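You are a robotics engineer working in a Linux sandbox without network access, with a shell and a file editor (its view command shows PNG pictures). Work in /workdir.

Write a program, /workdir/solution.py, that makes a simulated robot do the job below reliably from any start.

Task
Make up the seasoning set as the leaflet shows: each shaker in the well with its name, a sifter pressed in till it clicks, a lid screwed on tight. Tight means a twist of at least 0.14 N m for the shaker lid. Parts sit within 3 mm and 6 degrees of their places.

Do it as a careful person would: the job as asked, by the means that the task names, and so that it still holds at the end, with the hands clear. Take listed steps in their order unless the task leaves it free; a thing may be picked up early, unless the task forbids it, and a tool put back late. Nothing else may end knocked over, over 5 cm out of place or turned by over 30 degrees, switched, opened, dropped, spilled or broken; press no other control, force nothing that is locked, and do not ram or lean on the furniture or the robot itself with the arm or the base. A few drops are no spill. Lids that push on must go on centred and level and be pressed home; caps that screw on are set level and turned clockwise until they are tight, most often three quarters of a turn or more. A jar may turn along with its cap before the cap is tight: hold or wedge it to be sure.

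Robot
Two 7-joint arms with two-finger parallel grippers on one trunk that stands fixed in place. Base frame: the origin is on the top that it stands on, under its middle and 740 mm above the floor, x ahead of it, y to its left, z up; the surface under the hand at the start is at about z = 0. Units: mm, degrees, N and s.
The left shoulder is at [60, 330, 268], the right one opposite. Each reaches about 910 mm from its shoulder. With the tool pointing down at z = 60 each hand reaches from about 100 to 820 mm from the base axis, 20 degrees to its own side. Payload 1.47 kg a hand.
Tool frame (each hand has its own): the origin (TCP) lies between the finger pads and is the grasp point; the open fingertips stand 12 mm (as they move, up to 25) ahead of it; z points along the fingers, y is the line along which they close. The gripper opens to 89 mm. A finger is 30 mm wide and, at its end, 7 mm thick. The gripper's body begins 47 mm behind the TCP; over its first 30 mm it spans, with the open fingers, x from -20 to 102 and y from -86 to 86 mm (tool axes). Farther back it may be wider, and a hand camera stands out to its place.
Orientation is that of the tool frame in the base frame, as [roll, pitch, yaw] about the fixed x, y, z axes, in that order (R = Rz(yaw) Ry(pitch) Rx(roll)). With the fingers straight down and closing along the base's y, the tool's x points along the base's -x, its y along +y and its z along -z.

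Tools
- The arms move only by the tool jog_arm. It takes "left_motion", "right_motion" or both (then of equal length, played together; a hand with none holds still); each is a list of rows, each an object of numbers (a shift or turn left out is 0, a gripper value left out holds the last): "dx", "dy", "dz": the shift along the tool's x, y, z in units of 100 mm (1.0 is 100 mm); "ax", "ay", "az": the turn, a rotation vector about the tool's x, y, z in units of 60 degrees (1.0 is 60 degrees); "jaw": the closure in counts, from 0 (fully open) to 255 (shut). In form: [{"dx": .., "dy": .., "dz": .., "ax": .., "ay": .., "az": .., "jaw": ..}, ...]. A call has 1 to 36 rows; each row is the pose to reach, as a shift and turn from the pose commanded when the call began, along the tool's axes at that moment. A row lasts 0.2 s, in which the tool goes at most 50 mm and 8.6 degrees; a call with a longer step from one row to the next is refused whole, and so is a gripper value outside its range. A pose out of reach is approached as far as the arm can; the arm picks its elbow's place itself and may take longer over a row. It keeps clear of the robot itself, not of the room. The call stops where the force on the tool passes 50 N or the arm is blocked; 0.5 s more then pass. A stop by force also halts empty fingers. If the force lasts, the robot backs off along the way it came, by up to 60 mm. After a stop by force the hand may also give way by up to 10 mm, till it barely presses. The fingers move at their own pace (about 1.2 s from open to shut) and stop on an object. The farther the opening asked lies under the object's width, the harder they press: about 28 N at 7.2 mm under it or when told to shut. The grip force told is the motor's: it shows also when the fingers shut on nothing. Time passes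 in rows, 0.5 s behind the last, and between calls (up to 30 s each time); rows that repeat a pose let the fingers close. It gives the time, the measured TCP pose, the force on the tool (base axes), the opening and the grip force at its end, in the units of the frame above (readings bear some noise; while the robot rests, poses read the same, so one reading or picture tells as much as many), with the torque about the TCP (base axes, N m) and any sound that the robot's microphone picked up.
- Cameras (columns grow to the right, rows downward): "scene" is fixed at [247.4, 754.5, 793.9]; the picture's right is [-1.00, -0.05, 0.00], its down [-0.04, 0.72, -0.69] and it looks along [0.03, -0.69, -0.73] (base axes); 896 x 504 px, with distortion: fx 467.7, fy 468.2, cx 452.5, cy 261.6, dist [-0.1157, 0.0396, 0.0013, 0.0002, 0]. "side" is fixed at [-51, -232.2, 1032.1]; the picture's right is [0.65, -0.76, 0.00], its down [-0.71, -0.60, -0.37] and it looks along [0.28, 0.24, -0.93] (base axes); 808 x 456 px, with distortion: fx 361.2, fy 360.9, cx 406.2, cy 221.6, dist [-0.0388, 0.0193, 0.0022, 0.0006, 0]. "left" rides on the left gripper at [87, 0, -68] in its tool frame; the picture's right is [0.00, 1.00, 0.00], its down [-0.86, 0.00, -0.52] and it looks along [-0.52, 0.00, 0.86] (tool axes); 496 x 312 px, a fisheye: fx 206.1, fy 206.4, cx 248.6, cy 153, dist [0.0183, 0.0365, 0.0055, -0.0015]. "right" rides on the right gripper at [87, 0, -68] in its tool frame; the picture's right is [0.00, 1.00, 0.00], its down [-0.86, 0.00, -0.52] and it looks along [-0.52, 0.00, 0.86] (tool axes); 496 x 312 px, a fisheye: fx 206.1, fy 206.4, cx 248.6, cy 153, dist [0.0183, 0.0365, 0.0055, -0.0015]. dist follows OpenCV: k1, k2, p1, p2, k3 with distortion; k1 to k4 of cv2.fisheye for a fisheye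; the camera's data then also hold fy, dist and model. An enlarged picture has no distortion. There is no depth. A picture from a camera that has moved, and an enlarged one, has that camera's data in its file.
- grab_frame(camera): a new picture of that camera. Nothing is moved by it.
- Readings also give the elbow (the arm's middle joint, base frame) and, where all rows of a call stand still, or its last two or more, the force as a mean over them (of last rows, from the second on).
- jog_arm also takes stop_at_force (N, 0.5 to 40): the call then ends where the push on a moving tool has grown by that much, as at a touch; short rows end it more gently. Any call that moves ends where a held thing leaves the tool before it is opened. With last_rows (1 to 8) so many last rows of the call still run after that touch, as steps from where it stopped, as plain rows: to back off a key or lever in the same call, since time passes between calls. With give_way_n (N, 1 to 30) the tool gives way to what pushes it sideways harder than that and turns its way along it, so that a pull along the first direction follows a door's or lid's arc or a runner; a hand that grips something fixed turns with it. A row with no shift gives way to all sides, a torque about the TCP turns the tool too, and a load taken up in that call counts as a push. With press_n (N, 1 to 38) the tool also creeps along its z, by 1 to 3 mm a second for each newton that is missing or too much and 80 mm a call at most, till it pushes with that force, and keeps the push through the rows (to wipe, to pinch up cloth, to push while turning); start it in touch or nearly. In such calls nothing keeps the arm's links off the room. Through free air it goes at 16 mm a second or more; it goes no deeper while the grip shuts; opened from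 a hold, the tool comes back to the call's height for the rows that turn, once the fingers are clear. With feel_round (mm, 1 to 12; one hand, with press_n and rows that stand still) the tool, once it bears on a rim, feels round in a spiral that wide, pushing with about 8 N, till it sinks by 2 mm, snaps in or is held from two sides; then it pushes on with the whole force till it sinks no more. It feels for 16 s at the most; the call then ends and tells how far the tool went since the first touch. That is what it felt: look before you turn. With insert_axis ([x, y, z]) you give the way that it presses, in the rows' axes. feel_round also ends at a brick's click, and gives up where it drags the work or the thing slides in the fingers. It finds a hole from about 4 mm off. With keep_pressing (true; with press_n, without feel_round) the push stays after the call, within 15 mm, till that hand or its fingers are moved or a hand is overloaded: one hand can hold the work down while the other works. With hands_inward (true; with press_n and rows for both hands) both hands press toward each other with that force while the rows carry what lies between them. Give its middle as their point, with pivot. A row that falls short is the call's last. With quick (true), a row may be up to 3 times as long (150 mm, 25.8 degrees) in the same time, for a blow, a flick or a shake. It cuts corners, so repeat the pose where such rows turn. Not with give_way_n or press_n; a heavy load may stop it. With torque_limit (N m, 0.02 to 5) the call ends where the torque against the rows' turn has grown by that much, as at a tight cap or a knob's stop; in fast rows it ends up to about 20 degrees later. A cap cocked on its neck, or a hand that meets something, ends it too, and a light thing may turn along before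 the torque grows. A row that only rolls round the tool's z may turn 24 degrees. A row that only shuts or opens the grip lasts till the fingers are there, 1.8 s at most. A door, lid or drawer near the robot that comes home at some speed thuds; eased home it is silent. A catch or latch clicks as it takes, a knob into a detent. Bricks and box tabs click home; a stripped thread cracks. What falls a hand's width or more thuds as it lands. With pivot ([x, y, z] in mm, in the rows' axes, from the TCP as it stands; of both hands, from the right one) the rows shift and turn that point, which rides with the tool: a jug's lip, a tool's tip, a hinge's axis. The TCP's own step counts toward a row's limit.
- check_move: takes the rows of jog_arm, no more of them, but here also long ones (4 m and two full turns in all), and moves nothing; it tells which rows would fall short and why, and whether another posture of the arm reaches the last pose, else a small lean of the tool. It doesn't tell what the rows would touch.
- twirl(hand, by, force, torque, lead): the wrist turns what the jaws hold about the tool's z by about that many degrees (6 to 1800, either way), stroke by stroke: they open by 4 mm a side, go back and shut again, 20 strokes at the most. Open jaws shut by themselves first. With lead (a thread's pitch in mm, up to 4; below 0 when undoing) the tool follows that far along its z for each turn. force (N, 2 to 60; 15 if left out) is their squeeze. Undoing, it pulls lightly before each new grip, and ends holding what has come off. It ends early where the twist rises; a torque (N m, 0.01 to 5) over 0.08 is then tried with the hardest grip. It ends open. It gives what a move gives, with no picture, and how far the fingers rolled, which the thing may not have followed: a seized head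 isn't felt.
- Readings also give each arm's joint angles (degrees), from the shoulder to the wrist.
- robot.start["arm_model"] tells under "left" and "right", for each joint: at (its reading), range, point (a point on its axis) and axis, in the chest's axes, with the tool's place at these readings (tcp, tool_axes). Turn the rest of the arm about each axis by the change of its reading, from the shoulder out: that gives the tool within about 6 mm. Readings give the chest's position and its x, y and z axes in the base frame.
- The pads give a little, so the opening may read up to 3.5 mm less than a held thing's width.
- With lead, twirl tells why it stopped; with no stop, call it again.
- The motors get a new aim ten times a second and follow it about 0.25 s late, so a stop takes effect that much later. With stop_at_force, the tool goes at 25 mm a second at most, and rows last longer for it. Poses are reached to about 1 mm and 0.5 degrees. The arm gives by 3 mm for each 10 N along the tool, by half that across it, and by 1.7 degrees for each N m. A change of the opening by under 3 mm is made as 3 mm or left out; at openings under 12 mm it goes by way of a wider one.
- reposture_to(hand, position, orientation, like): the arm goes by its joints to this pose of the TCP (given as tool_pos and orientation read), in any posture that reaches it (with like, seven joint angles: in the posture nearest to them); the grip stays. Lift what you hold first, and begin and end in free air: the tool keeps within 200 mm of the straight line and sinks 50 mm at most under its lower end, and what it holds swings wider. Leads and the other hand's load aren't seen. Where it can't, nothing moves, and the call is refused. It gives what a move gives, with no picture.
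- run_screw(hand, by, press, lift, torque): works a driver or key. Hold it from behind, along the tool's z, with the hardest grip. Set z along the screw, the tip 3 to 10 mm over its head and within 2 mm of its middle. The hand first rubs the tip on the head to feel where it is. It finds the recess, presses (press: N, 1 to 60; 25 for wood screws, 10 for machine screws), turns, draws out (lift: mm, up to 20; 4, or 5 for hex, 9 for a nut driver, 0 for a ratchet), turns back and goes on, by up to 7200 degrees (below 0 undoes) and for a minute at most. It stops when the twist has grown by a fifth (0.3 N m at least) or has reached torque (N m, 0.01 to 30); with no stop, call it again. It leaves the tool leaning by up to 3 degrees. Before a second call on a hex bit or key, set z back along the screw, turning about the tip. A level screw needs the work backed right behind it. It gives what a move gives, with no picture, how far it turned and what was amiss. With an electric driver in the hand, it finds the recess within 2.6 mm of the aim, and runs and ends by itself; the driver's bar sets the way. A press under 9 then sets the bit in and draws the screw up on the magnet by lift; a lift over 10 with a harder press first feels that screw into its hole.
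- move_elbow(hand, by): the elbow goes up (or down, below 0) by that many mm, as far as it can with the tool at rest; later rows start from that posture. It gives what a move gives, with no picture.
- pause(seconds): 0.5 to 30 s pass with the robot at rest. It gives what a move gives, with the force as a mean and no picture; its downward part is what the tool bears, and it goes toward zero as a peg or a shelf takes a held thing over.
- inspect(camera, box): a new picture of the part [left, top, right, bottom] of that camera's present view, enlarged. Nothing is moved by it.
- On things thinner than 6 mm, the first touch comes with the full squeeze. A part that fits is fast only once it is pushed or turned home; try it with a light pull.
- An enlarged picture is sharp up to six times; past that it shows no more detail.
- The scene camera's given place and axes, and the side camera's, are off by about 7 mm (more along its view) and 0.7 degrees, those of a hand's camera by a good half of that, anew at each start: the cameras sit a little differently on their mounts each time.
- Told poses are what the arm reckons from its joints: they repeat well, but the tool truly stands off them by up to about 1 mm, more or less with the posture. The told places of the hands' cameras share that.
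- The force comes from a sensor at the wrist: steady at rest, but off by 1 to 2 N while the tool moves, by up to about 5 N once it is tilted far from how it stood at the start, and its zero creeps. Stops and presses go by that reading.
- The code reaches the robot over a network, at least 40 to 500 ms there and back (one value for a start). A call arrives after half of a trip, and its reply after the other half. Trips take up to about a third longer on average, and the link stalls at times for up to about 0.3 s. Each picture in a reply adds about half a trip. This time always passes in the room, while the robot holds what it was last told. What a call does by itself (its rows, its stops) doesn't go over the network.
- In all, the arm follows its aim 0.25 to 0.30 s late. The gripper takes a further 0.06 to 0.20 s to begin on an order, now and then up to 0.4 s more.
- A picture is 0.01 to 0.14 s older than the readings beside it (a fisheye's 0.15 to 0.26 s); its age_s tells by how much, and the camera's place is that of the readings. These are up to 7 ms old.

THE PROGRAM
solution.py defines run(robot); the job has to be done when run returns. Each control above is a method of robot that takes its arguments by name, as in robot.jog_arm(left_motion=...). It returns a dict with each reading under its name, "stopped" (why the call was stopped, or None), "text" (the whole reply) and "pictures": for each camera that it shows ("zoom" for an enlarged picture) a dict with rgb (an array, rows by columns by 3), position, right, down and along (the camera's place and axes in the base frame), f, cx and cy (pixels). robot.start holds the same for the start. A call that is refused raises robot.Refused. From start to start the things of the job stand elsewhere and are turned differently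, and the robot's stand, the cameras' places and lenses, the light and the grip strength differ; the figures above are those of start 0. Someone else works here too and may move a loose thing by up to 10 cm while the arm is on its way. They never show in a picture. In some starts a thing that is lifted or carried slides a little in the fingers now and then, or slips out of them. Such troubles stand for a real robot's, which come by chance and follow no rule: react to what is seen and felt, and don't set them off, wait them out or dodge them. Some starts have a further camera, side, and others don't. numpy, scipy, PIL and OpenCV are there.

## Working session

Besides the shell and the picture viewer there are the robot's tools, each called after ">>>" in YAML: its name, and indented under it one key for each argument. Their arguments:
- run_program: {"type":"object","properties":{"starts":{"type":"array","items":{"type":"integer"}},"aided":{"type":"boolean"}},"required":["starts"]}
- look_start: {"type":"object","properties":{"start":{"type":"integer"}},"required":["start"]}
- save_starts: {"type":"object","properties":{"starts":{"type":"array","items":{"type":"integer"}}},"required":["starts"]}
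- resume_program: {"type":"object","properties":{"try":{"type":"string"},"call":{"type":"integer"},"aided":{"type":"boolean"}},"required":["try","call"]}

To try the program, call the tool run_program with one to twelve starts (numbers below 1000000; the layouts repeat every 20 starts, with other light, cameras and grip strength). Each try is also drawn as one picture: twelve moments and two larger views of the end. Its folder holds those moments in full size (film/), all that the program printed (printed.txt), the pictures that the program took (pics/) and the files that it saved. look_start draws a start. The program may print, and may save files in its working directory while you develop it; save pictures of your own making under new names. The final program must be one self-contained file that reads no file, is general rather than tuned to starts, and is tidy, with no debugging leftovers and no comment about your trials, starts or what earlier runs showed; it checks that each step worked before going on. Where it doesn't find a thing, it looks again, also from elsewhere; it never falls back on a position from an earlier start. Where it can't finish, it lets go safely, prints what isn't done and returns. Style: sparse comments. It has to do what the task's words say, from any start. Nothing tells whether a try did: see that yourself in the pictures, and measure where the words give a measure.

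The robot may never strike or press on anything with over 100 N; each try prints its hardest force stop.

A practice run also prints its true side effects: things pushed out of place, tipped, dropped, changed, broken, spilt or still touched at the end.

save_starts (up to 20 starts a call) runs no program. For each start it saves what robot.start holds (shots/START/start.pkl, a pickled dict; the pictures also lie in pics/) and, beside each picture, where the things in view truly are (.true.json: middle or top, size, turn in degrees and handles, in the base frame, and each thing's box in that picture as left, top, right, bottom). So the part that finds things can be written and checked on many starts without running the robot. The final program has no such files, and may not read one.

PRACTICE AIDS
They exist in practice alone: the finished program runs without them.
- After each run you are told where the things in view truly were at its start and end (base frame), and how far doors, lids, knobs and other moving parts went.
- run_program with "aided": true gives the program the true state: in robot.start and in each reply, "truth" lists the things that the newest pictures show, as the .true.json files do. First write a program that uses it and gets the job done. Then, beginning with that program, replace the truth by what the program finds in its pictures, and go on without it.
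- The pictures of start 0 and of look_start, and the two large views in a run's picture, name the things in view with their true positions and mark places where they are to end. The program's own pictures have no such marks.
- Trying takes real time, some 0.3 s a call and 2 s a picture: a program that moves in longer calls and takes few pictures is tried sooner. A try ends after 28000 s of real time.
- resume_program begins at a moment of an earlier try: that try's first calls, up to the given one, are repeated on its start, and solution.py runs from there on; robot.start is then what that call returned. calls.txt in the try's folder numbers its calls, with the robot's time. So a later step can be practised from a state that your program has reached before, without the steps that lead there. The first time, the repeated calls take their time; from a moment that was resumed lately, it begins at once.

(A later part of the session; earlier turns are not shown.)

```bash
cd /workdir; python3 -c "
import json,glob,pickle
for s in range(20):
    th={}
    for f in glob.glob(f'shots/{s}/pics/*.true.json'):
        for t in json.load(open(f))['things']:
            th[(t['name'],tuple(t['centre']))]=t
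    d=pickle.load(open(f'shots/{s}/start.pkl','rb'))
    print('== start',s,list(d['pictures']),d['left_tool_pos'],d['right_tool_pos'],d['chest position'],d['pictures']['scene']['position'])
    for k in sorted(th):
        t=th[k]; print('   ',t['name'],t['centre'],t['size'],'yaw',t['yaw'],'tilt',t['tilt'],t['foot_top_z'], {a:b for a,b in t.items() if a not in ('name','centre','size','yaw','tilt','foot_top_z','box')} or '')
"
```

```text
== start 0 ['scene', 'right', 'left', 'side'] [380.2, 93.8, 339.6] [406.9, -221.8, 328.0] [-0.2, 0.0, 268.0] [247.4 754.5 793.9]
    basil shaker [447.0, 426.0, 21.0] [42.0, 42.0, 72.0] yaw 38.0 tilt 90 [0.0, 42.0] 
    garlic shaker [321.0, 443.0, 46.0] [42.0, 42.0, 72.0] yaw -81.0 tilt 0 [10.0, 82.0] 
    lid board [325.0, -215.0, 5.0] [220.0, 220.0, 10.0] yaw -90.0 tilt 0 [0.0, 10.0] 
    paprika shaker [258.0, 425.0, 46.0] [42.0, 42.0, 72.0] yaw 78.0 tilt 0 [10.0, 82.0] 
    pepper shaker [262.0, 288.0, 46.0] [42.0, 42.0, 72.0] yaw 1.0 tilt 0 [10.0, 82.0] 
    seasoning block [307.0, 78.0, 15.0] [304.0, 96.0, 30.0] yaw -95.0 tilt 0 [0.0, 30.0] 
    seasoning set leaflet [562.0, 199.0, 133.0] [420.0, 193.0, 265.0] yaw -90.0 tilt 0 [0.0, 265.0] 
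    shaker board [310.0, 374.0, 5.0] [190.0, 190.0, 10.0] yaw -87.0 tilt 0 [0.0, 10.0] 
    shaker lid [220.0, -321.0, 16.0] [42.0, 42.0, 20.0] yaw -10.0 tilt 20 [-3.0, 36.0] 
    shaker lid [298.0, -274.0, 20.0] [42.0, 42.0, 20.0] yaw 167.0 tilt 0 [10.0, 30.0] 
    shaker lid [424.0, -142.0, 20.0] [42.0, 42.0, 20.0] yaw -61.0 tilt 0 [10.0, 30.0] 
    shaker lid [428.0, -275.0, 20.0] [42.0, 42.0, 20.0] yaw 159.0 tilt 0 [10.0, 30.0] 
    sifter [126.0, -240.0, 6.0] [34.0, 34.0, 11.0] yaw 17.0 tilt 0 [0.0, 11.0] 
    sifter [253.0, -143.0, 16.0] [34.0, 34.0, 11.0] yaw 90.0 tilt 0 [10.0, 21.0] 
    sifter [313.0, -207.0, 16.0] [34.0, 34.0, 11.0] yaw 110.0 tilt 0 [10.0, 21.0] 
    sifter [353.0, -119.0, 16.0] [34.0, 34.0, 11.0] yaw 60.0 tilt 0 [10.0, 21.0] 
== start 1 ['scene', 'right', 'left', 'side'] [368.8, 131.9, 320.7] [432.4, -165.7, 285.1] [0.0, -0.1, 268.0] [-288.5 -314.   895.2]
    basil plant [575.0, -461.0, 125.0] [160.0, 160.0, 250.0] yaw -90.0 tilt 0 [0.0, 250.0] 
    basil shaker [397.0, 396.0, 21.0] [42.0, 42.0, 72.0] yaw -76.0 tilt 90 [0.0, 42.0] 
    garlic shaker [341.0, 502.0, 46.0] [42.0, 42.0, 72.0] yaw -113.0 tilt 0 [10.0, 82.0] 
    lid board [275.0, -165.0, 5.0] [220.0, 220.0, 10.0] yaw -90.0 tilt 0 [0.0, 10.0] 
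    paprika shaker [276.0, 481.0, 46.0] [42.0, 42.0, 72.0] yaw 95.0 tilt 0 [10.0, 82.0] 
    pepper shaker [277.0, 359.0, 46.0] [42.0, 42.0, 72.0] yaw 16.0 tilt 0 [10.0, 82.0] 
    seasoning block [261.0, 155.0, 15.0] [304.0, 96.0, 30.0] yaw -97.0 tilt 0 [0.0, 30.0] 
    seasoning set leaflet [527.0, 160.0, 133.0] [420.0, 193.0, 265.0] yaw -90.0 tilt 0 [0.0, 265.0] 
    shaker lid [207.0, -261.0, 20.0] [42.0, 42.0, 20.0] yaw -29.0 tilt 0 [10.0, 30.0] 
    shaker lid [304.0, -264.0, 20.0] [42.0, 42.0, 20.0] yaw -179.0 tilt 0 [10.0, 30.0] 
    shaker lid [372.0, -192.0, 20.0] [42.0, 42.0, 20.0] yaw 44.0 tilt 0 [10.0, 30.0] 
    shaker lid [377.0, -55.0, 16.0] [42.0, 42.0, 20.0] yaw 34.0 tilt 20 [-2.0, 35.0] 
    sifter [42.0, -217.0, 6.0] [34.0, 34.0, 11.0] yaw -22.0 tilt 0 [0.0, 11.0] 
    sifter [203.0, -93.0, 16.0] [34.0, 34.0, 11.0] yaw 90.0 tilt 0 [10.0, 21.0] 
    sifter [275.0, -165.0, 16.0] [34.0, 34.0, 11.0] yaw 90.0 tilt 0 [10.0, 21.0] 
    sifter [299.0, -104.0, 16.0] [34.0, 34.0, 11.0] yaw 85.0 tilt 0 [10.0, 21.0] 
== start 2 ['scene', 'right', 'left', 'side'] [373.0, 119.6, 317.0] [381.5, -261.8, 308.6] [-0.1, 0.2, 268.1] [276.  764.2 730.3]
    basil shaker [394.0, 328.0, 46.0] [42.0, 42.0, 72.0] yaw 31.0 tilt 0 [10.0, 82.0] 
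    garlic shaker [374.0, 415.0, 46.0] [42.0, 42.0, 72.0] yaw -160.0 tilt 0 [10.0, 82.0] 
    lid board [325.0, -215.0, 5.0] [220.0, 220.0, 10.0] yaw -90.0 tilt 0 [0.0, 10.0] 
    paprika shaker [312.0, 413.0, 46.0] [42.0, 42.0, 72.0] yaw 12.0 tilt 0 [10.0, 82.0] 
    pepper shaker [296.0, 346.0, 46.0] [42.0, 42.0, 72.0] yaw -156.0 tilt 0 [10.0, 82.0] 
    seasoning block [309.0, 91.0, 15.0] [304.0, 96.0, 30.0] yaw -92.0 tilt 0 [0.0, 30.0] 
    seasoning set leaflet [581.0, 173.0, 133.0] [420.0, 193.0, 265.0] yaw -79.0 tilt 0 [0.0, 265.0] 
    shaker board [303.0, 376.0, 5.0] [190.0, 190.0, 10.0] yaw -82.0 tilt 0 [0.0, 10.0] 
    shaker lid [238.0, -273.0, 20.0] [42.0, 42.0, 20.0] yaw 154.0 tilt 0 [10.0, 30.0] 
    shaker lid [321.0, -318.0, 20.0] [42.0, 42.0, 20.0] yaw -105.0 tilt 0 [10.0, 30.0] 
    shaker lid [398.0, -108.0, 20.0] [42.0, 42.0, 20.0] yaw -128.0 tilt 0 [10.0, 30.0] 
    shaker lid [406.0, -299.0, 20.0] [42.0, 42.0, 20.0] yaw 167.0 tilt 0 [10.0, 30.0] 
    sifter [180.0, -50.0, 6.0] [34.0, 34.0, 11.0] yaw -84.0 tilt 0 [0.0, 11.0] 
    sifter [253.0, -215.0, 16.0] [34.0, 34.0, 11.0] yaw 90.0 tilt 0 [10.0, 21.0] 
    sifter [317.0, -252.0, 16.0] [34.0, 34.0, 11.0] yaw 105.0 tilt 0 [10.0, 21.0] 
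    sifter [389.0, -200.0, 16.0] [34.0, 34.0, 11.0] yaw -33.0 tilt 0 [10.0, 21.0] 
== start 3 ['scene', 'right', 'left', 'side'] [378.0, 101.8, 332.8] [425.3, -322.9, 247.9] [0.0, -0.2, 268.0] [277.7 859.6 708. ]
    basil plant [625.0, -511.0, 125.0] [160.0, 160.0, 250.0] yaw -90.0 tilt 0 [0.0, 250.0] 
    basil shaker [347.0, 311.0, 46.0] [42.0, 42.0, 72.0] yaw 79.0 tilt 0 [10.0, 82.0] 
    garlic shaker [366.0, 472.0, 46.0] [42.0, 42.0, 72.0] yaw -106.0 tilt 0 [10.0, 82.0] 
    lid board [326.0, -215.0, 5.0] [220.0, 220.0, 10.0] yaw -90.0 tilt 0 [0.0, 10.0] 
    paprika shaker [274.0, 426.0, 46.0] [42.0, 42.0, 72.0] yaw -98.0 tilt 0 [10.0, 82.0] 
    pepper shaker [255.0, 356.0, 46.0] [42.0, 42.0, 72.0] yaw 1.0 tilt 0 [10.0, 82.0] 
    seasoning block [300.0, 103.0, 15.0] [304.0, 96.0, 30.0] yaw -84.0 tilt 0 [0.0, 30.0] 
    seasoning set leaflet [568.0, 84.0, 133.0] [420.0, 193.0, 265.0] yaw -87.0 tilt 0 [0.0, 265.0] 
    shaker lid [193.0, -274.0, 10.0] [42.0, 42.0, 20.0] yaw -157.0 tilt 0 [0.0, 20.0] 
    shaker lid [326.0, -287.0, 20.0] [42.0, 42.0, 20.0] yaw 90.0 tilt 0 [10.0, 30.0] 
    shaker lid [401.0, -169.0, 20.0] [42.0, 42.0, 20.0] yaw -166.0 tilt 0 [10.0, 30.0] 
    shaker lid [408.0, -309.0, 20.0] [42.0, 42.0, 20.0] yaw 178.0 tilt 0 [10.0, 30.0] 
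    sifter [254.0, -215.0, 16.0] [34.0, 34.0, 11.0] yaw 90.0 tilt 0 [10.0, 21.0] 
    sifter [255.0, -143.0, 16.0] [34.0, 34.0, 11.0] yaw 90.0 tilt 0 [10.0, 21.0] 
    sifter [345.0, -126.0, 16.0] [34.0, 34.0, 11.0] yaw 1.0 tilt 0 [10.0, 21.0] 
    sifter [366.0, -231.0, 16.0] [34.0, 34.0, 11.0] yaw -3.0 tilt 0 [10.0, 21.0] 
== start 4 ['scene', 'right', 'left', 'side'] [436.1, 154.4, 294.6] [420.1, -193.6, 250.5] [-0.0, -0.1, 268.0] [269.7 810.4 754.6]
    basil shaker [369.0, 349.0, 46.0] [42.0, 42.0, 72.0] yaw -81.0 tilt 0 [10.0, 82.0] 
    garlic shaker [343.0, 458.0, 46.0] [42.0, 42.0, 72.0] yaw -159.0 tilt 0 [10.0, 82.0] 
    lid board [325.0, -215.0, 5.0] [220.0, 220.0, 10.0] yaw -90.0 tilt 0 [0.0, 10.0] 
    paprika shaker [285.0, 407.0, 46.0] [42.0, 42.0, 72.0] yaw -98.0 tilt 0 [10.0, 82.0] 
    pepper shaker [278.0, 340.0, 46.0] [42.0, 42.0, 72.0] yaw -88.0 tilt 0 [10.0, 82.0] 
    seasoning block [316.0, 106.0, 15.0] [304.0, 96.0, 30.0] yaw -99.0 tilt 0 [0.0, 30.0] 
    seasoning set leaflet [574.0, 157.0, 133.0] [420.0, 193.0, 265.0] yaw -101.0 tilt 0 [0.0, 265.0] 
    shaker board [319.0, 390.0, 5.0] [190.0, 190.0, 10.0] yaw -84.0 tilt 0 [0.0, 10.0] 
    shaker lid [197.0, -297.0, 15.0] [42.0, 42.0, 20.0] yaw 43.0 tilt 16 [-2.0, 32.0] 
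    shaker lid [320.0, -215.0, 20.0] [42.0, 42.0, 20.0] yaw -65.0 tilt 0 [10.0, 30.0] 
    shaker lid [325.0, -287.0, 20.0] [42.0, 42.0, 20.0] yaw 90.0 tilt 0 [10.0, 30.0] 
    shaker lid [434.0, -120.0, 18.0] [42.0, 42.0, 20.0] yaw 172.0 tilt 25 [-3.0, 39.0] 
    sifter [253.0, -215.0, 16.0] [34.0, 34.0, 11.0] yaw 90.0 tilt 0 [10.0, 21.0] 
    sifter [253.0, -143.0, 16.0] [34.0, 34.0, 11.0] yaw 90.0 tilt 0 [10.0, 21.0] 
    sifter [327.0, -110.0, 16.0] [34.0, 34.0, 11.0] yaw 94.0 tilt 0 [10.0, 21.0] 
    sifter [404.0, -315.0, 16.0] [34.0, 34.0, 11.0] yaw -115.0 tilt 0 [10.0, 21.0] 
== start 5 ['scene', 'right', 'left', 'side'] [381.3, 262.6, 313.4] [385.3, -71.2, 316.2] [0.1, 0.0, 267.9] [-230.5 -301.4  912.6]
    basil shaker [363.0, 438.0, 46.0] [42.0, 42.0, 72.0] yaw -89.0 tilt 0 [10.0, 82.0] 
    garlic shaker [367.0, 576.0, 46.0] [42.0, 42.0, 72.0] yaw 110.0 tilt 0 [10.0, 82.0] 
    lid board [325.0, -115.0, 5.0] [220.0, 220.0, 10.0] yaw -90.0 tilt 0 [0.0, 10.0] 
    paprika shaker [284.0, 526.0, 46.0] [42.0, 42.0, 72.0] yaw 76.0 tilt 0 [10.0, 82.0] 
    pepper shaker [294.0, 459.0, 46.0] [42.0, 42.0, 72.0] yaw 118.0 tilt 0 [10.0, 82.0] 
    seasoning block [323.0, 192.0, 15.0] [304.0, 96.0, 30.0] yaw -92.0 tilt 0 [0.0, 30.0] 
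    seasoning set leaflet [567.0, 260.0, 133.0] [420.0, 193.0, 265.0] yaw -86.0 tilt 0 [0.0, 265.0] 
    shaker board [319.0, 486.0, 5.0] [190.0, 190.0, 10.0] yaw -92.0 tilt 0 [0.0, 10.0] 
    shaker lid [257.0, -156.0, 20.0] [42.0, 42.0, 20.0] yaw -89.0 tilt 0 [10.0, 30.0] 
    shaker lid [319.0, -218.0, 20.0] [42.0, 42.0, 20.0] yaw 161.0 tilt 0 [10.0, 30.0] 
    shaker lid [397.0, -115.0, 20.0] [42.0, 42.0, 20.0] yaw 90.0 tilt 0 [10.0, 30.0] 
    shaker lid [430.0, 0.0, 16.0] [42.0, 42.0, 20.0] yaw 170.0 tilt 18 [-2.0, 33.0] 
    sifter [114.0, -216.0, 6.0] [34.0, 34.0, 11.0] yaw -176.0 tilt 0 [0.0, 11.0] 
    sifter [218.0, 73.0, 6.0] [34.0, 34.0, 11.0] yaw -38.0 tilt 0 [0.0, 11.0] 
    sifter [325.0, -33.0, 16.0] [34.0, 34.0, 11.0] yaw -71.0 tilt 0 [10.0, 21.0] 
    sifter [427.0, -169.0, 16.0] [34.0, 34.0, 11.0] yaw -169.0 tilt 0 [10.0, 21.0] 
== start 6 ['scene', 'right', 'left', 'side'] [340.0, 193.9, 355.2] [376.2, -107.6, 316.1] [0.1, -0.1, 268.1] [-353.  1021.  1493.1]
    basil shaker [318.0, 351.0, 46.0] [42.0, 42.0, 72.0] yaw -140.0 tilt 0 [10.0, 82.0] 
    garlic shaker [290.0, 456.0, 46.0] [42.0, 42.0, 72.0] yaw -41.0 tilt 0 [10.0, 82.0] 
    lid board [275.0, -165.0, 5.0] [220.0, 220.0, 10.0] yaw -90.0 tilt 0 [0.0, 10.0] 
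    paprika shaker [202.0, 472.0, 46.0] [42.0, 42.0, 72.0] yaw 25.0 tilt 0 [10.0, 82.0] 
    pepper shaker [224.0, 384.0, 46.0] [42.0, 42.0, 72.0] yaw -94.0 tilt 0 [10.0, 82.0] 
    seasoning block [272.0, 144.0, 15.0] [304.0, 96.0, 30.0] yaw -88.0 tilt 0 [0.0, 30.0] 
    seasoning set leaflet [523.0, 128.0, 133.0] [420.0, 193.0, 265.0] yaw -88.0 tilt 0 [0.0, 265.0] 
    shaker board [270.0, 430.0, 5.0] [190.0, 190.0, 10.0] yaw -90.0 tilt 0 [0.0, 10.0] 
    shaker lid [109.0, -228.0, 10.0] [42.0, 42.0, 20.0] yaw 170.0 tilt 0 [0.0, 20.0] 
    shaker lid [230.0, -282.0, 17.0] [42.0, 42.0, 20.0] yaw -48.0 tilt 24 [-4.0, 38.0] 
    shaker lid [269.0, -176.0, 20.0] [42.0, 42.0, 20.0] yaw 178.0 tilt 0 [10.0, 30.0] 
    shaker lid [313.0, -71.0, 20.0] [42.0, 42.0, 20.0] yaw 34.0 tilt 0 [10.0, 30.0] 
    sifter [203.0, -165.0, 16.0] [34.0, 34.0, 11.0] yaw 90.0 tilt 0 [10.0, 21.0] 
    sifter [203.0, -93.0, 16.0] [34.0, 34.0, 11.0] yaw 90.0 tilt 0 [10.0, 21.0] 
    sifter [363.0, -269.0, 16.0] [34.0, 34.0, 11.0] yaw 142.0 tilt 0 [10.0, 21.0] 
    sifter [377.0, -59.0, 16.0] [34.0, 34.0, 11.0] yaw -107.0 tilt 0 [10.0, 21.0] 
== start 7 ['scene', 'right', 'left', 'side'] [378.2, 101.9, 312.8] [482.3, -283.6, 257.1] [0.1, 0.1, 268.0] [324.3 953.1 750.8]
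    basil plant [575.0, -461.0, 125.0] [160.0, 160.0, 250.0] yaw -90.0 tilt 0 [0.0, 250.0] 
    basil shaker [361.0, 363.0, 46.0] [42.0, 42.0, 72.0] yaw -81.0 tilt 0 [10.0, 82.0] 
    garlic shaker [314.0, 575.0, 21.0] [42.0, 42.0, 72.0] yaw -166.0 tilt 90 [0.0, 42.0] 
    lid board [275.0, -165.0, 5.0] [220.0, 220.0, 10.0] yaw -90.0 tilt 0 [0.0, 10.0] 
    paprika shaker [254.0, 449.0, 46.0] [42.0, 42.0, 72.0] yaw 38.0 tilt 0 [10.0, 82.0] 
    pepper shaker [269.0, 334.0, 46.0] [42.0, 42.0, 72.0] yaw -176.0 tilt 0 [10.0, 82.0] 
    seasoning block [270.0, 127.0, 15.0] [304.0, 96.0, 30.0] yaw -86.0 tilt 0 [0.0, 30.0] 
    seasoning set leaflet [522.0, 256.0, 133.0] [420.0, 193.0, 265.0] yaw -92.0 tilt 0 [0.0, 265.0] 
    shaker lid [172.0, -271.0, 17.0] [42.0, 42.0, 20.0] yaw -163.0 tilt 21 [-3.0, 36.0] 
    shaker lid [244.0, -282.0, 18.0] [42.0, 42.0, 20.0] yaw 40.0 tilt 25 [-4.0, 39.0] 
    shaker lid [337.0, -282.0, 17.0] [42.0, 42.0, 20.0] yaw -95.0 tilt 24 [-1.0, 36.0] 
    shaker lid [374.0, -132.0, 20.0] [42.0, 42.0, 20.0] yaw 108.0 tilt 0 [10.0, 30.0] 
    sifter [53.0, -179.0, 6.0] [34.0, 34.0, 11.0] yaw 7.0 tilt 0 [0.0, 11.0] 
    sifter [203.0, -93.0, 16.0] [34.0, 34.0, 11.0] yaw 90.0 tilt 0 [10.0, 21.0] 
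    sifter [275.0, -104.0, 16.0] [34.0, 34.0, 11.0] yaw 46.0 tilt 0 [10.0, 21.0] 
    sifter [314.0, -179.0, 16.0] [34.0, 34.0, 11.0] yaw -80.0 tilt 0 [10.0, 21.0] 
== start 8 ['scene', 'right', 'left', 'side'] [416.4, 311.5, 295.7] [459.3, -56.6, 343.6] [-0.0, 0.0, 267.9] [401.6 840.3 820.5]
    basil shaker [259.0, 437.0, 46.0] [42.0, 42.0, 72.0] yaw -95.0 tilt 0 [10.0, 82.0] 
    garlic shaker [322.0, 554.0, 46.0] [42.0, 42.0, 72.0] yaw -58.0 tilt 0 [10.0, 82.0] 
    lid board [225.0, -115.0, 5.0] [220.0, 220.0, 10.0] yaw -90.0 tilt 0 [0.0, 10.0] 
    paprika shaker [241.0, 522.0, 46.0] [42.0, 42.0, 72.0] yaw -4.0 tilt 0 [10.0, 82.0] 
    pepper shaker [172.0, 573.0, 46.0] [42.0, 42.0, 72.0] yaw 106.0 tilt 0 [10.0, 82.0] 
    seasoning block [219.0, 202.0, 15.0] [304.0, 96.0, 30.0] yaw -87.0 tilt 0 [0.0, 30.0] 
    seasoning set leaflet [480.0, 274.0, 133.0] [420.0, 193.0, 265.0] yaw -84.0 tilt 0 [0.0, 265.0] 
    shaker board [220.0, 489.0, 5.0] [190.0, 190.0, 10.0] yaw -98.0 tilt 0 [0.0, 10.0] 
    shaker lid [85.0, -215.0, 10.0] [42.0, 42.0, 20.0] yaw -155.0 tilt 0 [0.0, 20.0] 
    shaker lid [184.0, -236.0, 16.0] [42.0, 42.0, 20.0] yaw -64.0 tilt 20 [-2.0, 35.0] 
    shaker lid [284.0, 3.0, 17.0] [42.0, 42.0, 20.0] yaw -174.0 tilt 24 [-1.0, 36.0] 
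    shaker lid [344.0, -205.0, 16.0] [42.0, 42.0, 20.0] yaw 24.0 tilt 20 [-2.0, 35.0] 
    sifter [153.0, -115.0, 16.0] [34.0, 34.0, 11.0] yaw 90.0 tilt 0 [10.0, 21.0] 
    sifter [153.0, -43.0, 16.0] [34.0, 34.0, 11.0] yaw 90.0 tilt 0 [10.0, 21.0] 
    sifter [191.0, -169.0, 16.0] [34.0, 34.0, 11.0] yaw 13.0 tilt 0 [10.0, 21.0] 
    sifter [225.0, -115.0, 16.0] [34.0, 34.0, 11.0] yaw 90.0 tilt 0 [10.0, 21.0] 
== start 9 ['scene', 'right', 'left', 'side'] [433.1, 163.3, 270.3] [422.7, -188.1, 314.6] [0.1, -0.0, 268.1] [ 229.2 1056.4 1056.6]
    basil plant [575.0, -461.0, 125.0] [160.0, 160.0, 250.0] yaw -90.0 tilt 0 [0.0, 250.0] 
    basil shaker [339.0, 370.0, 46.0] [42.0, 42.0, 72.0] yaw -124.0 tilt 0 [10.0, 82.0] 
    garlic shaker [344.0, 507.0, 46.0] [42.0, 42.0, 72.0] yaw -115.0 tilt 0 [10.0, 82.0] 
    lid board [275.0, -165.0, 5.0] [220.0, 220.0, 10.0] yaw -90.0 tilt 0 [0.0, 10.0] 
    paprika shaker [208.0, 462.0, 46.0] [42.0, 42.0, 72.0] yaw 156.0 tilt 0 [10.0, 82.0] 
    pepper shaker [248.0, 360.0, 46.0] [42.0, 42.0, 72.0] yaw 162.0 tilt 0 [10.0, 82.0] 
    seasoning block [264.0, 136.0, 15.0] [304.0, 96.0, 30.0] yaw -91.0 tilt 0 [0.0, 30.0] 
    seasoning set leaflet [510.0, 203.0, 133.0] [420.0, 193.0, 265.0] yaw -85.0 tilt 0 [0.0, 265.0] 
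    shaker lid [161.0, -273.0, 15.0] [42.0, 42.0, 20.0] yaw -130.0 tilt 17 [-1.0, 32.0] 
    shaker lid [248.0, -273.0, 20.0] [42.0, 42.0, 20.0] yaw 69.0 tilt 0 [10.0, 30.0] 
    shaker lid [342.0, -70.0, 20.0] [42.0, 42.0, 20.0] yaw -46.0 tilt 0 [10.0, 30.0] 
    shaker lid [346.0, -285.0, 17.0] [42.0, 42.0, 20.0] yaw 91.0 tilt 20 [0.0, 33.0] 
    sifter [203.0, -93.0, 16.0] [34.0, 34.0, 11.0] yaw 90.0 tilt 0 [10.0, 21.0] 
< truncated lines 168-174 >
..., 220.0, 10.0] yaw -90.0 tilt 0 [0.0, 10.0] 
    paprika shaker [274.0, 473.0, 46.0] [42.0, 42.0, 72.0] yaw 14.0 tilt 0 [10.0, 82.0] 
    pepper shaker [348.0, 502.0, 46.0] [42.0, 42.0, 72.0] yaw -68.0 tilt 0 [10.0, 82.0] 
    seasoning block [299.0, 193.0, 15.0] [304.0, 96.0, 30.0] yaw -85.0 tilt 0 [0.0, 30.0] 
    seasoning set leaflet [571.0, 238.0, 133.0] [420.0, 193.0, 265.0] yaw -83.0 tilt 0 [0.0, 265.0] 
    shaker board [320.0, 480.0, 5.0] [190.0, 190.0, 10.0] yaw -90.0 tilt 0 [0.0, 10.0] 
    shaker lid [181.0, -221.0, 10.0] [42.0, 42.0, 20.0] yaw -76.0 tilt 0 [0.0, 20.0] 
    shaker lid [386.0, -230.0, 19.0] [42.0, 42.0, 20.0] yaw -91.0 tilt 28 [0.0, 37.0] 
    shaker lid [390.0, -7.0, 20.0] [42.0, 42.0, 20.0] yaw 176.0 tilt 0 [10.0, 30.0] 
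    shaker lid [400.0, -112.0, 20.0] [42.0, 42.0, 20.0] yaw 156.0 tilt 0 [10.0, 30.0] 
    sifter [253.0, -218.0, 16.0] [34.0, 34.0, 11.0] yaw -115.0 tilt 0 [10.0, 21.0] 
    sifter [253.0, -43.0, 16.0] [34.0, 34.0, 11.0] yaw 90.0 tilt 0 [10.0, 21.0] 
    sifter [311.0, -50.0, 16.0] [34.0, 34.0, 11.0] yaw 155.0 tilt 0 [10.0, 21.0] 
    sifter [328.0, -166.0, 16.0] [34.0, 34.0, 11.0] yaw 37.0 tilt 0 [10.0, 21.0] 
== start 11 ['scene', 'right', 'left', 'side'] [389.9, 39.0, 281.6] [335.5, -202.5, 346.1] [-0.0, 0.0, 268.0] [-182.2 -367.   959.6]
    basil shaker [398.0, 314.0, 46.0] [42.0, 42.0, 72.0] yaw 62.0 tilt 0 [10.0, 82.0] 
    garlic shaker [355.0, 450.0, 46.0] [42.0, 42.0, 72.0] yaw -151.0 tilt 0 [10.0, 82.0] 
    lid board [325.0, -215.0, 5.0] [220.0, 220.0, 10.0] yaw -90.0 tilt 0 [0.0, 10.0] 
    paprika shaker [247.0, 532.0, 21.0] [42.0, 42.0, 72.0] yaw -154.0 tilt 90 [0.0, 42.0] 
    pepper shaker [294.0, 305.0, 46.0] [42.0, 42.0, 72.0] yaw 41.0 tilt 0 [10.0, 82.0] 
    seasoning block [299.0, 97.0, 15.0] [304.0, 96.0, 30.0] yaw -91.0 tilt 0 [0.0, 30.0] 
    seasoning set leaflet [567.0, 153.0, 133.0] [420.0, 193.0, 265.0] yaw -89.0 tilt 0 [0.0, 265.0] 
    shaker board [320.0, 380.0, 5.0] [190.0, 190.0, 10.0] yaw -90.0 tilt 0 [0.0, 10.0] 
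    shaker lid [183.0, -321.0, 10.0] [42.0, 42.0, 20.0] yaw -171.0 tilt 0 [0.0, 20.0] 
    shaker lid [274.0, -336.0, 16.0] [42.0, 42.0, 20.0] yaw 117.0 tilt 20 [-2.0, 35.0] 
    shaker lid [383.0, -139.0, 20.0] [42.0, 42.0, 20.0] yaw -33.0 tilt 0 [10.0, 30.0] 
    shaker lid [398.0, -334.0, 17.0] [42.0, 42.0, 20.0] yaw -154.0 tilt 22 [-3.0, 36.0] 
    sifter [248.0, -254.0, 16.0] [34.0, 34.0, 11.0] yaw 86.0 tilt 0 [10.0, 21.0] 
    sifter [253.0, -143.0, 16.0] [34.0, 34.0, 11.0] yaw 90.0 tilt 0 [10.0, 21.0] 
    sifter [325.0, -215.0, 16.0] [34.0, 34.0, 11.0] yaw 90.0 tilt 0 [10.0, 21.0] 
    sifter [325.0, -143.0, 16.0] [34.0, 34.0, 11.0] yaw 90.0 tilt 0 [10.0, 21.0] 
== start 12 ['scene', 'right', 'left', 'side'] [448.7, 112.5, 249.7] [383.4, -311.8, 313.5] [0.1, 0.1, 268.1] [-9.090e+01  7.000e-01  7.829e+02]
    basil shaker [364.0, 330.0, 46.0] [42.0, 42.0, 72.0] yaw 82.0 tilt 0 [10.0, 82.0] 
    garlic shaker [383.0, 406.0, 46.0] [42.0, 42.0, 72.0] yaw 80.0 tilt 0 [10.0, 82.0] 
    lid board [325.0, -265.0, 5.0] [220.0, 220.0, 10.0] yaw -90.0 tilt 0 [0.0, 10.0] 
    paprika shaker [472.0, 244.0, 29.0] [42.0, 42.0, 72.0] yaw 89.0 tilt 74 [-1.0, 59.0] 
    pepper shaker [279.0, 252.0, 46.0] [42.0, 42.0, 72.0] yaw 123.0 tilt 0 [10.0, 82.0] 
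    seasoning block [319.0, 53.0, 15.0] [304.0, 96.0, 30.0] yaw -88.0 tilt 0 [0.0, 30.0] 
    seasoning set leaflet [582.0, 44.0, 133.0] [420.0, 193.0, 265.0] yaw -95.0 tilt 0 [0.0, 265.0] 
    shaker board [320.0, 330.0, 5.0] [190.0, 190.0, 10.0] yaw -90.0 tilt 0 [0.0, 10.0] 
    shaker lid [188.0, -308.0, 10.0] [42.0, 42.0, 20.0] yaw -109.0 tilt 0 [0.0, 20.0] 
    shaker lid [334.0, -295.0, 20.0] [42.0, 42.0, 20.0] yaw -152.0 tilt 0 [10.0, 30.0] 
    shaker lid [414.0, -334.0, 20.0] [42.0, 42.0, 20.0] yaw 45.0 tilt 0 [10.0, 30.0] 
    shaker lid [419.0, -237.0, 20.0] [42.0, 42.0, 20.0] yaw 54.0 tilt 0 [10.0, 30.0] 
    sifter [253.0, -265.0, 16.0] [34.0, 34.0, 11.0] yaw 90.0 tilt 0 [10.0, 21.0] 
    sifter [253.0, -193.0, 16.0] [34.0, 34.0, 11.0] yaw 90.0 tilt 0 [10.0, 21.0] 
    sifter [326.0, -362.0, 16.0] [34.0, 34.0, 11.0] yaw 1.0 tilt 0 [10.0, 21.0] 
    sifter [346.0, -149.0, 12.0] [34.0, 34.0, 11.0] yaw -168.0 tilt 44 [-6.0, 31.0] 
== start 13 ['scene', 'right', 'left', 'side'] [435.4, 158.3, 286.8] [435.5, -157.1, 272.5] [-0.1, -0.0, 268.1] [   2.9 -365.5  960.4]
    basil plant [575.0, -461.0, 125.0] [160.0, 160.0, 250.0] yaw -90.0 tilt 0 [0.0, 250.0] 
    basil shaker [299.0, 354.0, 46.0] [42.0, 42.0, 72.0] yaw 113.0 tilt 0 [10.0, 82.0] 
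    garlic shaker [417.0, 511.0, 21.0] [42.0, 42.0, 72.0] yaw 93.0 tilt 90 [0.0, 42.0] 
    lid board [275.0, -165.0, 5.0] [220.0, 220.0, 10.0] yaw -90.0 tilt 0 [0.0, 10.0] 
    paprika shaker [203.0, 575.0, 21.0] [42.0, 42.0, 72.0] yaw 0.0 tilt 90 [0.0, 42.0] 
    pepper shaker [259.0, 464.0, 46.0] [42.0, 42.0, 72.0] yaw -101.0 tilt 0 [10.0, 82.0] 
    seasoning block [259.0, 155.0, 15.0] [304.0, 96.0, 30.0] yaw -93.0 tilt 0 [0.0, 30.0] 
    seasoning set leaflet [513.0, 228.0, 133.0] [420.0, 193.0, 265.0] yaw -83.0 tilt 0 [0.0, 265.0] 
    shaker lid [169.0, -241.0, 20.0] [42.0, 42.0, 20.0] yaw -156.0 tilt 0 [10.0, 30.0] 
    shaker lid [271.0, -254.0, 20.0] [42.0, 42.0, 20.0] yaw 161.0 tilt 0 [10.0, 30.0] 
    shaker lid [362.0, -214.0, 20.0] [42.0, 42.0, 20.0] yaw 100.0 tilt 0 [10.0, 30.0] 
    shaker lid [378.0, -80.0, 20.0] [42.0, 42.0, 20.0] yaw 80.0 tilt 0 [10.0, 30.0] 
    sifter [80.0, 10.0, 6.0] [34.0, 34.0, 11.0] yaw -82.0 tilt 0 [0.0, 11.0] 
    sifter [203.0, -165.0, 16.0] [34.0, 34.0, 11.0] yaw 90.0 tilt 0 [10.0, 21.0] 
    sifter [285.0, -142.0, 16.0] [34.0, 34.0, 11.0] yaw -134.0 tilt 0 [10.0, 21.0] 
    sifter [292.0, -78.0, 16.0] [34.0, 34.0, 11.0] yaw -77.0 tilt 0 [10.0, 21.0] 
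== start 14 ['scene', 'right', 'left', 'side'] [367.8, 134.0, 307.0] [429.2, -304.4, 285.1] [-0.0, 0.1, 268.0] [406.3 729.6 835.2]
    basil plant [625.0, -511.0, 125.0] [160.0, 160.0, 250.0] yaw -90.0 tilt 0 [0.0, 250.0] 
    basil shaker [424.0, 389.0, 43.0] [42.0, 42.0, 72.0] yaw -44.0 tilt 21 [-1.0, 87.0] 
    garlic shaker [388.0, 464.0, 46.0] [42.0, 42.0, 72.0] yaw -91.0 tilt 0 [10.0, 82.0] 
    lid board [325.0, -215.0, 5.0] [220.0, 220.0, 10.0] yaw -90.0 tilt 0 [0.0, 10.0] 
    paprika shaker [281.0, 423.0, 46.0] [42.0, 42.0, 72.0] yaw 113.0 tilt 0 [10.0, 82.0] 
    pepper shaker [268.0, 358.0, 46.0] [42.0, 42.0, 72.0] yaw -92.0 tilt 0 [10.0, 82.0] 
    seasoning block [312.0, 105.0, 15.0] [304.0, 96.0, 30.0] yaw -84.0 tilt 0 [0.0, 30.0] 
    seasoning set leaflet [564.0, 96.0, 133.0] [420.0, 193.0, 265.0] yaw -89.0 tilt 0 [0.0, 265.0] 
    shaker lid [228.0, -294.0, 20.0] [42.0, 42.0, 20.0] yaw 30.0 tilt 0 [10.0, 30.0] 
    shaker lid [313.0, -119.0, 20.0] [42.0, 42.0, 20.0] yaw 96.0 tilt 0 [10.0, 30.0] 
    shaker lid [420.0, -330.0, 17.0] [42.0, 42.0, 20.0] yaw -146.0 tilt 21 [-2.0, 35.0] 
    shaker lid [434.0, -209.0, 20.0] [42.0, 42.0, 20.0] yaw -61.0 tilt 0 [10.0, 30.0] 
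    sifter [253.0, -215.0, 16.0] [34.0, 34.0, 11.0] yaw 90.0 tilt 0 [10.0, 21.0] 
    sifter [253.0, -143.0, 16.0] [34.0, 34.0, 11.0] yaw 90.0 tilt 0 [10.0, 21.0] 
    sifter [289.0, -288.0, 16.0] [34.0, 34.0, 11.0] yaw -93.0 tilt 0 [10.0, 21.0] 
    sifter [367.0, -212.0, 16.0] [34.0, 34.0, 11.0] yaw -143.0 tilt 0 [10.0, 21.0] 
== start 15 ['scene', 'right', 'left', 'side'] [384.4, 73.6, 332.1] [391.1, -246.8, 305.4] [0.1, -0.0, 268.1] [515.2 816.9 768.3]
    basil plant [625.0, -511.0, 125.0] [160.0, 160.0, 250.0] yaw -90.0 tilt 0 [0.0, 250.0] 
    basil shaker [317.0, 333.0, 46.0] [42.0, 42.0, 72.0] yaw 79.0 tilt 0 [10.0, 82.0] 
    garlic shaker [429.0, 268.0, 21.0] [42.0, 42.0, 72.0] yaw -55.0 tilt 90 [0.0, 42.0] 
    lid board [325.0, -215.0, 5.0] [220.0, 220.0, 10.0] yaw -90.0 tilt 0 [0.0, 10.0] 
    paprika shaker [254.0, 418.0, 46.0] [42.0, 42.0, 72.0] yaw -115.0 tilt 0 [10.0, 82.0] 
    pepper shaker [249.0, 528.0, 21.0] [42.0, 42.0, 72.0] yaw 97.0 tilt 90 [0.0, 42.0] 
    seasoning block [305.0, 90.0, 15.0] [304.0, 96.0, 30.0] yaw -90.0 tilt 0 [0.0, 30.0] 
    seasoning set leaflet [582.0, 120.0, 133.0] [420.0, 193.0, 265.0] yaw -91.0 tilt 0 [0.0, 265.0] 
    shaker lid [199.0, -311.0, 15.0] [42.0, 42.0, 20.0] yaw 53.0 tilt 16 [-3.0, 33.0] 
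    shaker lid [325.0, -319.0, 20.0] [42.0, 42.0, 20.0] yaw 147.0 tilt 0 [10.0, 30.0] 
    shaker lid [403.0, -96.0, 17.0] [42.0, 42.0, 20.0] yaw 24.0 tilt 22 [-3.0, 37.0] 
    shaker lid [444.0, -191.0, 17.0] [42.0, 42.0, 20.0] yaw 67.0 tilt 22 [-3.0, 37.0] 
    sifter [253.0, -143.0, 16.0] [34.0, 34.0, 11.0] yaw 90.0 tilt 0 [10.0, 21.0] 
    sifter [265.0, -249.0, 16.0] [34.0, 34.0, 11.0] yaw 94.0 tilt 0 [10.0, 21.0] 
    sifter [306.0, -171.0, 16.0] [34.0, 34.0, 11.0] yaw 180.0 tilt 0 [10.0, 21.0] 
    sifter [428.0, -302.0, 16.0] [34.0, 34.0, 11.0] yaw -18.0 tilt 0 [10.0, 21.0] 
== start 16 ['scene', 'right', 'left', 'side'] [423.5, 325.1, 270.1] [462.4, -23.8, 346.2] [-0.1, 0.1, 268.1] [ 330.7 1260.8  809.2]
    basil shaker [339.0, 449.0, 46.0] [42.0, 42.0, 72.0] yaw -114.0 tilt 0 [10.0, 82.0] 
    garlic shaker [410.0, 399.0, 46.0] [42.0, 42.0, 72.0] yaw -35.0 tilt 0 [10.0, 82.0] 
    lid board [325.0, -115.0, 5.0] [220.0, 220.0, 10.0] yaw -90.0 tilt 0 [0.0, 10.0] 
    paprika shaker [254.0, 547.0, 46.0] [42.0, 42.0, 72.0] yaw -57.0 tilt 0 [10.0, 82.0] 
    pepper shaker [274.0, 434.0, 46.0] [42.0, 42.0, 72.0] yaw -94.0 tilt 0 [10.0, 82.0] 
    seasoning block [314.0, 195.0, 15.0] [304.0, 96.0, 30.0] yaw -88.0 tilt 0 [0.0, 30.0] 
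    seasoning set leaflet [574.0, 272.0, 133.0] [420.0, 193.0, 265.0] yaw -90.0 tilt 0 [0.0, 265.0] 
    shaker board [320.0, 480.0, 5.0] [190.0, 190.0, 10.0] yaw -90.0 tilt 0 [0.0, 10.0] 
    shaker lid [205.0, -194.0, 17.0] [42.0, 42.0, 20.0] yaw -177.0 tilt 21 [0.0, 33.0] 
    shaker lid [281.0, -171.0, 20.0] [42.0, 42.0, 20.0] yaw 14.0 tilt 0 [10.0, 30.0] 
    shaker lid [322.0, -31.0, 20.0] [42.0, 42.0, 20.0] yaw 87.0 tilt 0 [10.0, 30.0] 
    shaker lid [390.0, -16.0, 20.0] [42.0, 42.0, 20.0] yaw 24.0 tilt 0 [10.0, 30.0] 
    sifter [253.0, -115.0, 16.0] [34.0, 34.0, 11.0] yaw 90.0 tilt 0 [10.0, 21.0] 
    sifter [253.0, -43.0, 16.0] [34.0, 34.0, 11.0] yaw 90.0 tilt 0 [10.0, 21.0] 
    sifter [325.0, -115.0, 16.0] [34.0, 34.0, 11.0] yaw 90.0 tilt 0 [10.0, 21.0] 
    sifter [391.0, -172.0, 16.0] [34.0, 34.0, 11.0] yaw -173.0 tilt 0 [10.0, 21.0] 
== start 17 ['scene', 'right', 'left', 'side'] [465.4, 333.3, 260.8] [373.0, -117.7, 319.5] [-0.1, 0.0, 268.0] [198.  915.  662.4]
    basil shaker [345.0, 337.0, 21.0] [42.0, 42.0, 72.0] yaw -175.0 tilt 90 [0.0, 42.0] 
    garlic shaker [394.0, 486.0, 37.0] [42.0, 42.0, 72.0] yaw 79.0 tilt 54 [-1.0, 75.0] 
    lid board [275.0, -115.0, 5.0] [220.0, 220.0, 10.0] yaw -90.0 tilt 0 [0.0, 10.0] 
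    paprika shaker [218.0, 475.0, 46.0] [42.0, 42.0, 72.0] yaw 71.0 tilt 0 [10.0, 82.0] 
    pepper shaker [221.0, 400.0, 46.0] [42.0, 42.0, 72.0] yaw -18.0 tilt 0 [10.0, 82.0] 
    seasoning block [255.0, 190.0, 15.0] [304.0, 96.0, 30.0] yaw -90.0 tilt 0 [0.0, 30.0] 
    seasoning set leaflet [511.0, 276.0, 133.0] [420.0, 193.0, 265.0] yaw -89.0 tilt 0 [0.0, 265.0] 
    shaker board [258.0, 479.0, 5.0] [190.0, 190.0, 10.0] yaw -83.0 tilt 0 [0.0, 10.0] 
    shaker lid [187.0, -177.0, 20.0] [42.0, 42.0, 20.0] yaw 147.0 tilt 0 [10.0, 30.0] 
    shaker lid [311.0, -197.0, 20.0] [42.0, 42.0, 20.0] yaw 88.0 tilt 0 [10.0, 30.0] 
    shaker lid [373.0, -44.0, 20.0] [42.0, 42.0, 20.0] yaw -35.0 tilt 0 [10.0, 30.0] 
    shaker lid [376.0, -143.0, 20.0] [42.0, 42.0, 20.0] yaw 106.0 tilt 0 [10.0, 30.0] 
    sifter [112.0, -189.0, 6.0] [34.0, 34.0, 11.0] yaw 166.0 tilt 0 [0.0, 11.0] 
    sifter [203.0, -43.0, 16.0] [34.0, 34.0, 11.0] yaw 90.0 tilt 0 [10.0, 21.0] 
    sifter [254.0, -140.0, 16.0] [34.0, 34.0, 11.0] yaw -74.0 tilt 0 [10.0, 21.0] 
    sifter [282.0, -8.0, 16.0] [34.0, 34.0, 11.0] yaw -50.0 tilt 0 [10.0, 21.0] 
== start 18 ['scene', 'right', 'left', 'side'] [451.6, 101.7, 273.8] [416.2, -262.0, 291.8] [0.2, -0.2, 268.0] [298.7 901.  634.6]
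    basil plant [625.0, -511.0, 125.0] [160.0, 160.0, 250.0] yaw -90.0 tilt 0 [0.0, 250.0] 
    basil shaker [375.0, 304.0, 46.0] [42.0, 42.0, 72.0] yaw 30.0 tilt 0 [10.0, 82.0] 
    garlic shaker [349.0, 449.0, 46.0] [42.0, 42.0, 72.0] yaw 74.0 tilt 0 [10.0, 82.0] 
    lid board [325.0, -215.0, 5.0] [220.0, 220.0, 10.0] yaw -90.0 tilt 0 [0.0, 10.0] 
    paprika shaker [255.0, 461.0, 46.0] [42.0, 42.0, 72.0] yaw -89.0 tilt 0 [10.0, 82.0] 
    pepper shaker [287.0, 300.0, 46.0] [42.0, 42.0, 72.0] yaw 123.0 tilt 0 [10.0, 82.0] 
    seasoning block [305.0, 90.0, 15.0] [304.0, 96.0, 30.0] yaw -90.0 tilt 0 [0.0, 30.0] 
    seasoning set leaflet [575.0, 171.0, 133.0] [420.0, 193.0, 265.0] yaw -78.0 tilt 0 [0.0, 265.0] 
    shaker lid [253.0, -287.0, 20.0] [42.0, 42.0, 20.0] yaw 90.0 tilt 0 [10.0, 30.0] 
    shaker lid [357.0, -303.0, 20.0] [42.0, 42.0, 20.0] yaw -9.0 tilt 0 [10.0, 30.0] 
    shaker lid [395.0, -109.0, 20.0] [42.0, 42.0, 20.0] yaw -23.0 tilt 0 [10.0, 30.0] 
    shaker lid [397.0, -215.0, 20.0] [42.0, 42.0, 20.0] yaw 90.0 tilt 0 [10.0, 30.0] 
    sifter [179.0, -295.0, 6.0] [34.0, 34.0, 11.0] yaw -90.0 tilt 0 [0.0, 11.0] 
    sifter [253.0, -143.0, 16.0] [34.0, 34.0, 11.0] yaw 90.0 tilt 0 [10.0, 21.0] 
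    sifter [332.0, -114.0, 16.0] [34.0, 34.0, 11.0] yaw -177.0 tilt 0 [10.0, 21.0] 
    sifter [342.0, -210.0, 16.0] [34.0, 34.0, 11.0] yaw 165.0 tilt 0 [10.0, 21.0] 
== start 19 ['scene', 'right', 'left', 'side'] [376.1, 343.3, 323.4] [460.2, -50.2, 261.4] [0.0, 0.1, 268.0] [-104.7   26.4  776.4]
    basil shaker [262.0, 456.0, 46.0] [42.0, 42.0, 72.0] yaw -88.0 tilt 0 [10.0, 82.0] 
    garlic shaker [357.0, 506.0, 21.0] [42.0, 42.0, 72.0] yaw 162.0 tilt 90 [0.0, 42.0] 
    lid board [225.0, -115.0, 5.0] [220.0, 220.0, 10.0] yaw -90.0 tilt 0 [0.0, 10.0] 
    paprika shaker [227.0, 555.0, 46.0] [42.0, 42.0, 72.0] yaw -102.0 tilt 0 [10.0, 82.0] 
    pepper shaker [167.0, 501.0, 46.0] [42.0, 42.0, 72.0] yaw 94.0 tilt 0 [10.0, 82.0] 
    seasoning block [202.0, 204.0, 15.0] [304.0, 96.0, 30.0] yaw -101.0 tilt 0 [0.0, 30.0] 
    seasoning set leaflet [482.0, 212.0, 133.0] [420.0, 193.0, 265.0] yaw -89.0 tilt 0 [0.0, 265.0] 
    shaker board [220.0, 480.0, 5.0] [190.0, 190.0, 10.0] yaw -90.0 tilt 0 [0.0, 10.0] 
    shaker lid [75.0, -215.0, 10.0] [42.0, 42.0, 20.0] yaw -138.0 tilt 0 [0.0, 20.0] 
    shaker lid [185.0, -194.0, 20.0] [42.0, 42.0, 20.0] yaw 103.0 tilt 0 [10.0, 30.0] 
    shaker lid [314.0, -107.0, 20.0] [42.0, 42.0, 20.0] yaw -155.0 tilt 0 [10.0, 30.0] 
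    shaker lid [333.0, -190.0, 20.0] [42.0, 42.0, 20.0] yaw -1.0 tilt 0 [10.0, 30.0] 
    sifter [153.0, -115.0, 16.0] [34.0, 34.0, 11.0] yaw 90.0 tilt 0 [10.0, 21.0] 
    sifter [153.0, -43.0, 16.0] [34.0, 34.0, 11.0] yaw 90.0 tilt 0 [10.0, 21.0] 
    sifter [242.0, -89.0, 16.0] [34.0, 34.0, 11.0] yaw 59.0 tilt 0 [10.0, 21.0] 
    sifter [266.0, 1.0, 12.0] [34.0, 34.0, 11.0] yaw -147.0 tilt 42 [-8.0, 32.0] 
```

```bash
cd /workdir; python3 -c "
import cv2,numpy as np
for g in range(5):
    ims=[cv2.imread(f'shots/{s}/pics/000_scene.png') for s in range(g*4,g*4+4)]
    print([i.shape for i in ims])
    ims=[cv2.resize(i,(896,504)) for i in ims]
    cv2.imwrite(f'pics/m{g}.png',np.vstack([np.hstack(ims[:2]),np.hstack(ims[2:])]))
"
```

```text
[(504, 896, 3), (504, 896, 3), (504, 896, 3), (504, 896, 3)]
[(504, 896, 3), (504, 896, 3), (504, 896, 3), (504, 896, 3)]
[(504, 896, 3), (504, 896, 3), (504, 896, 3), (504, 896, 3)]
[(504, 896, 3), (504, 896, 3), (504, 896, 3), (504, 896, 3)]
[(504, 896, 3), (504, 896, 3), (504, 896, 3), (504, 896, 3)]
```

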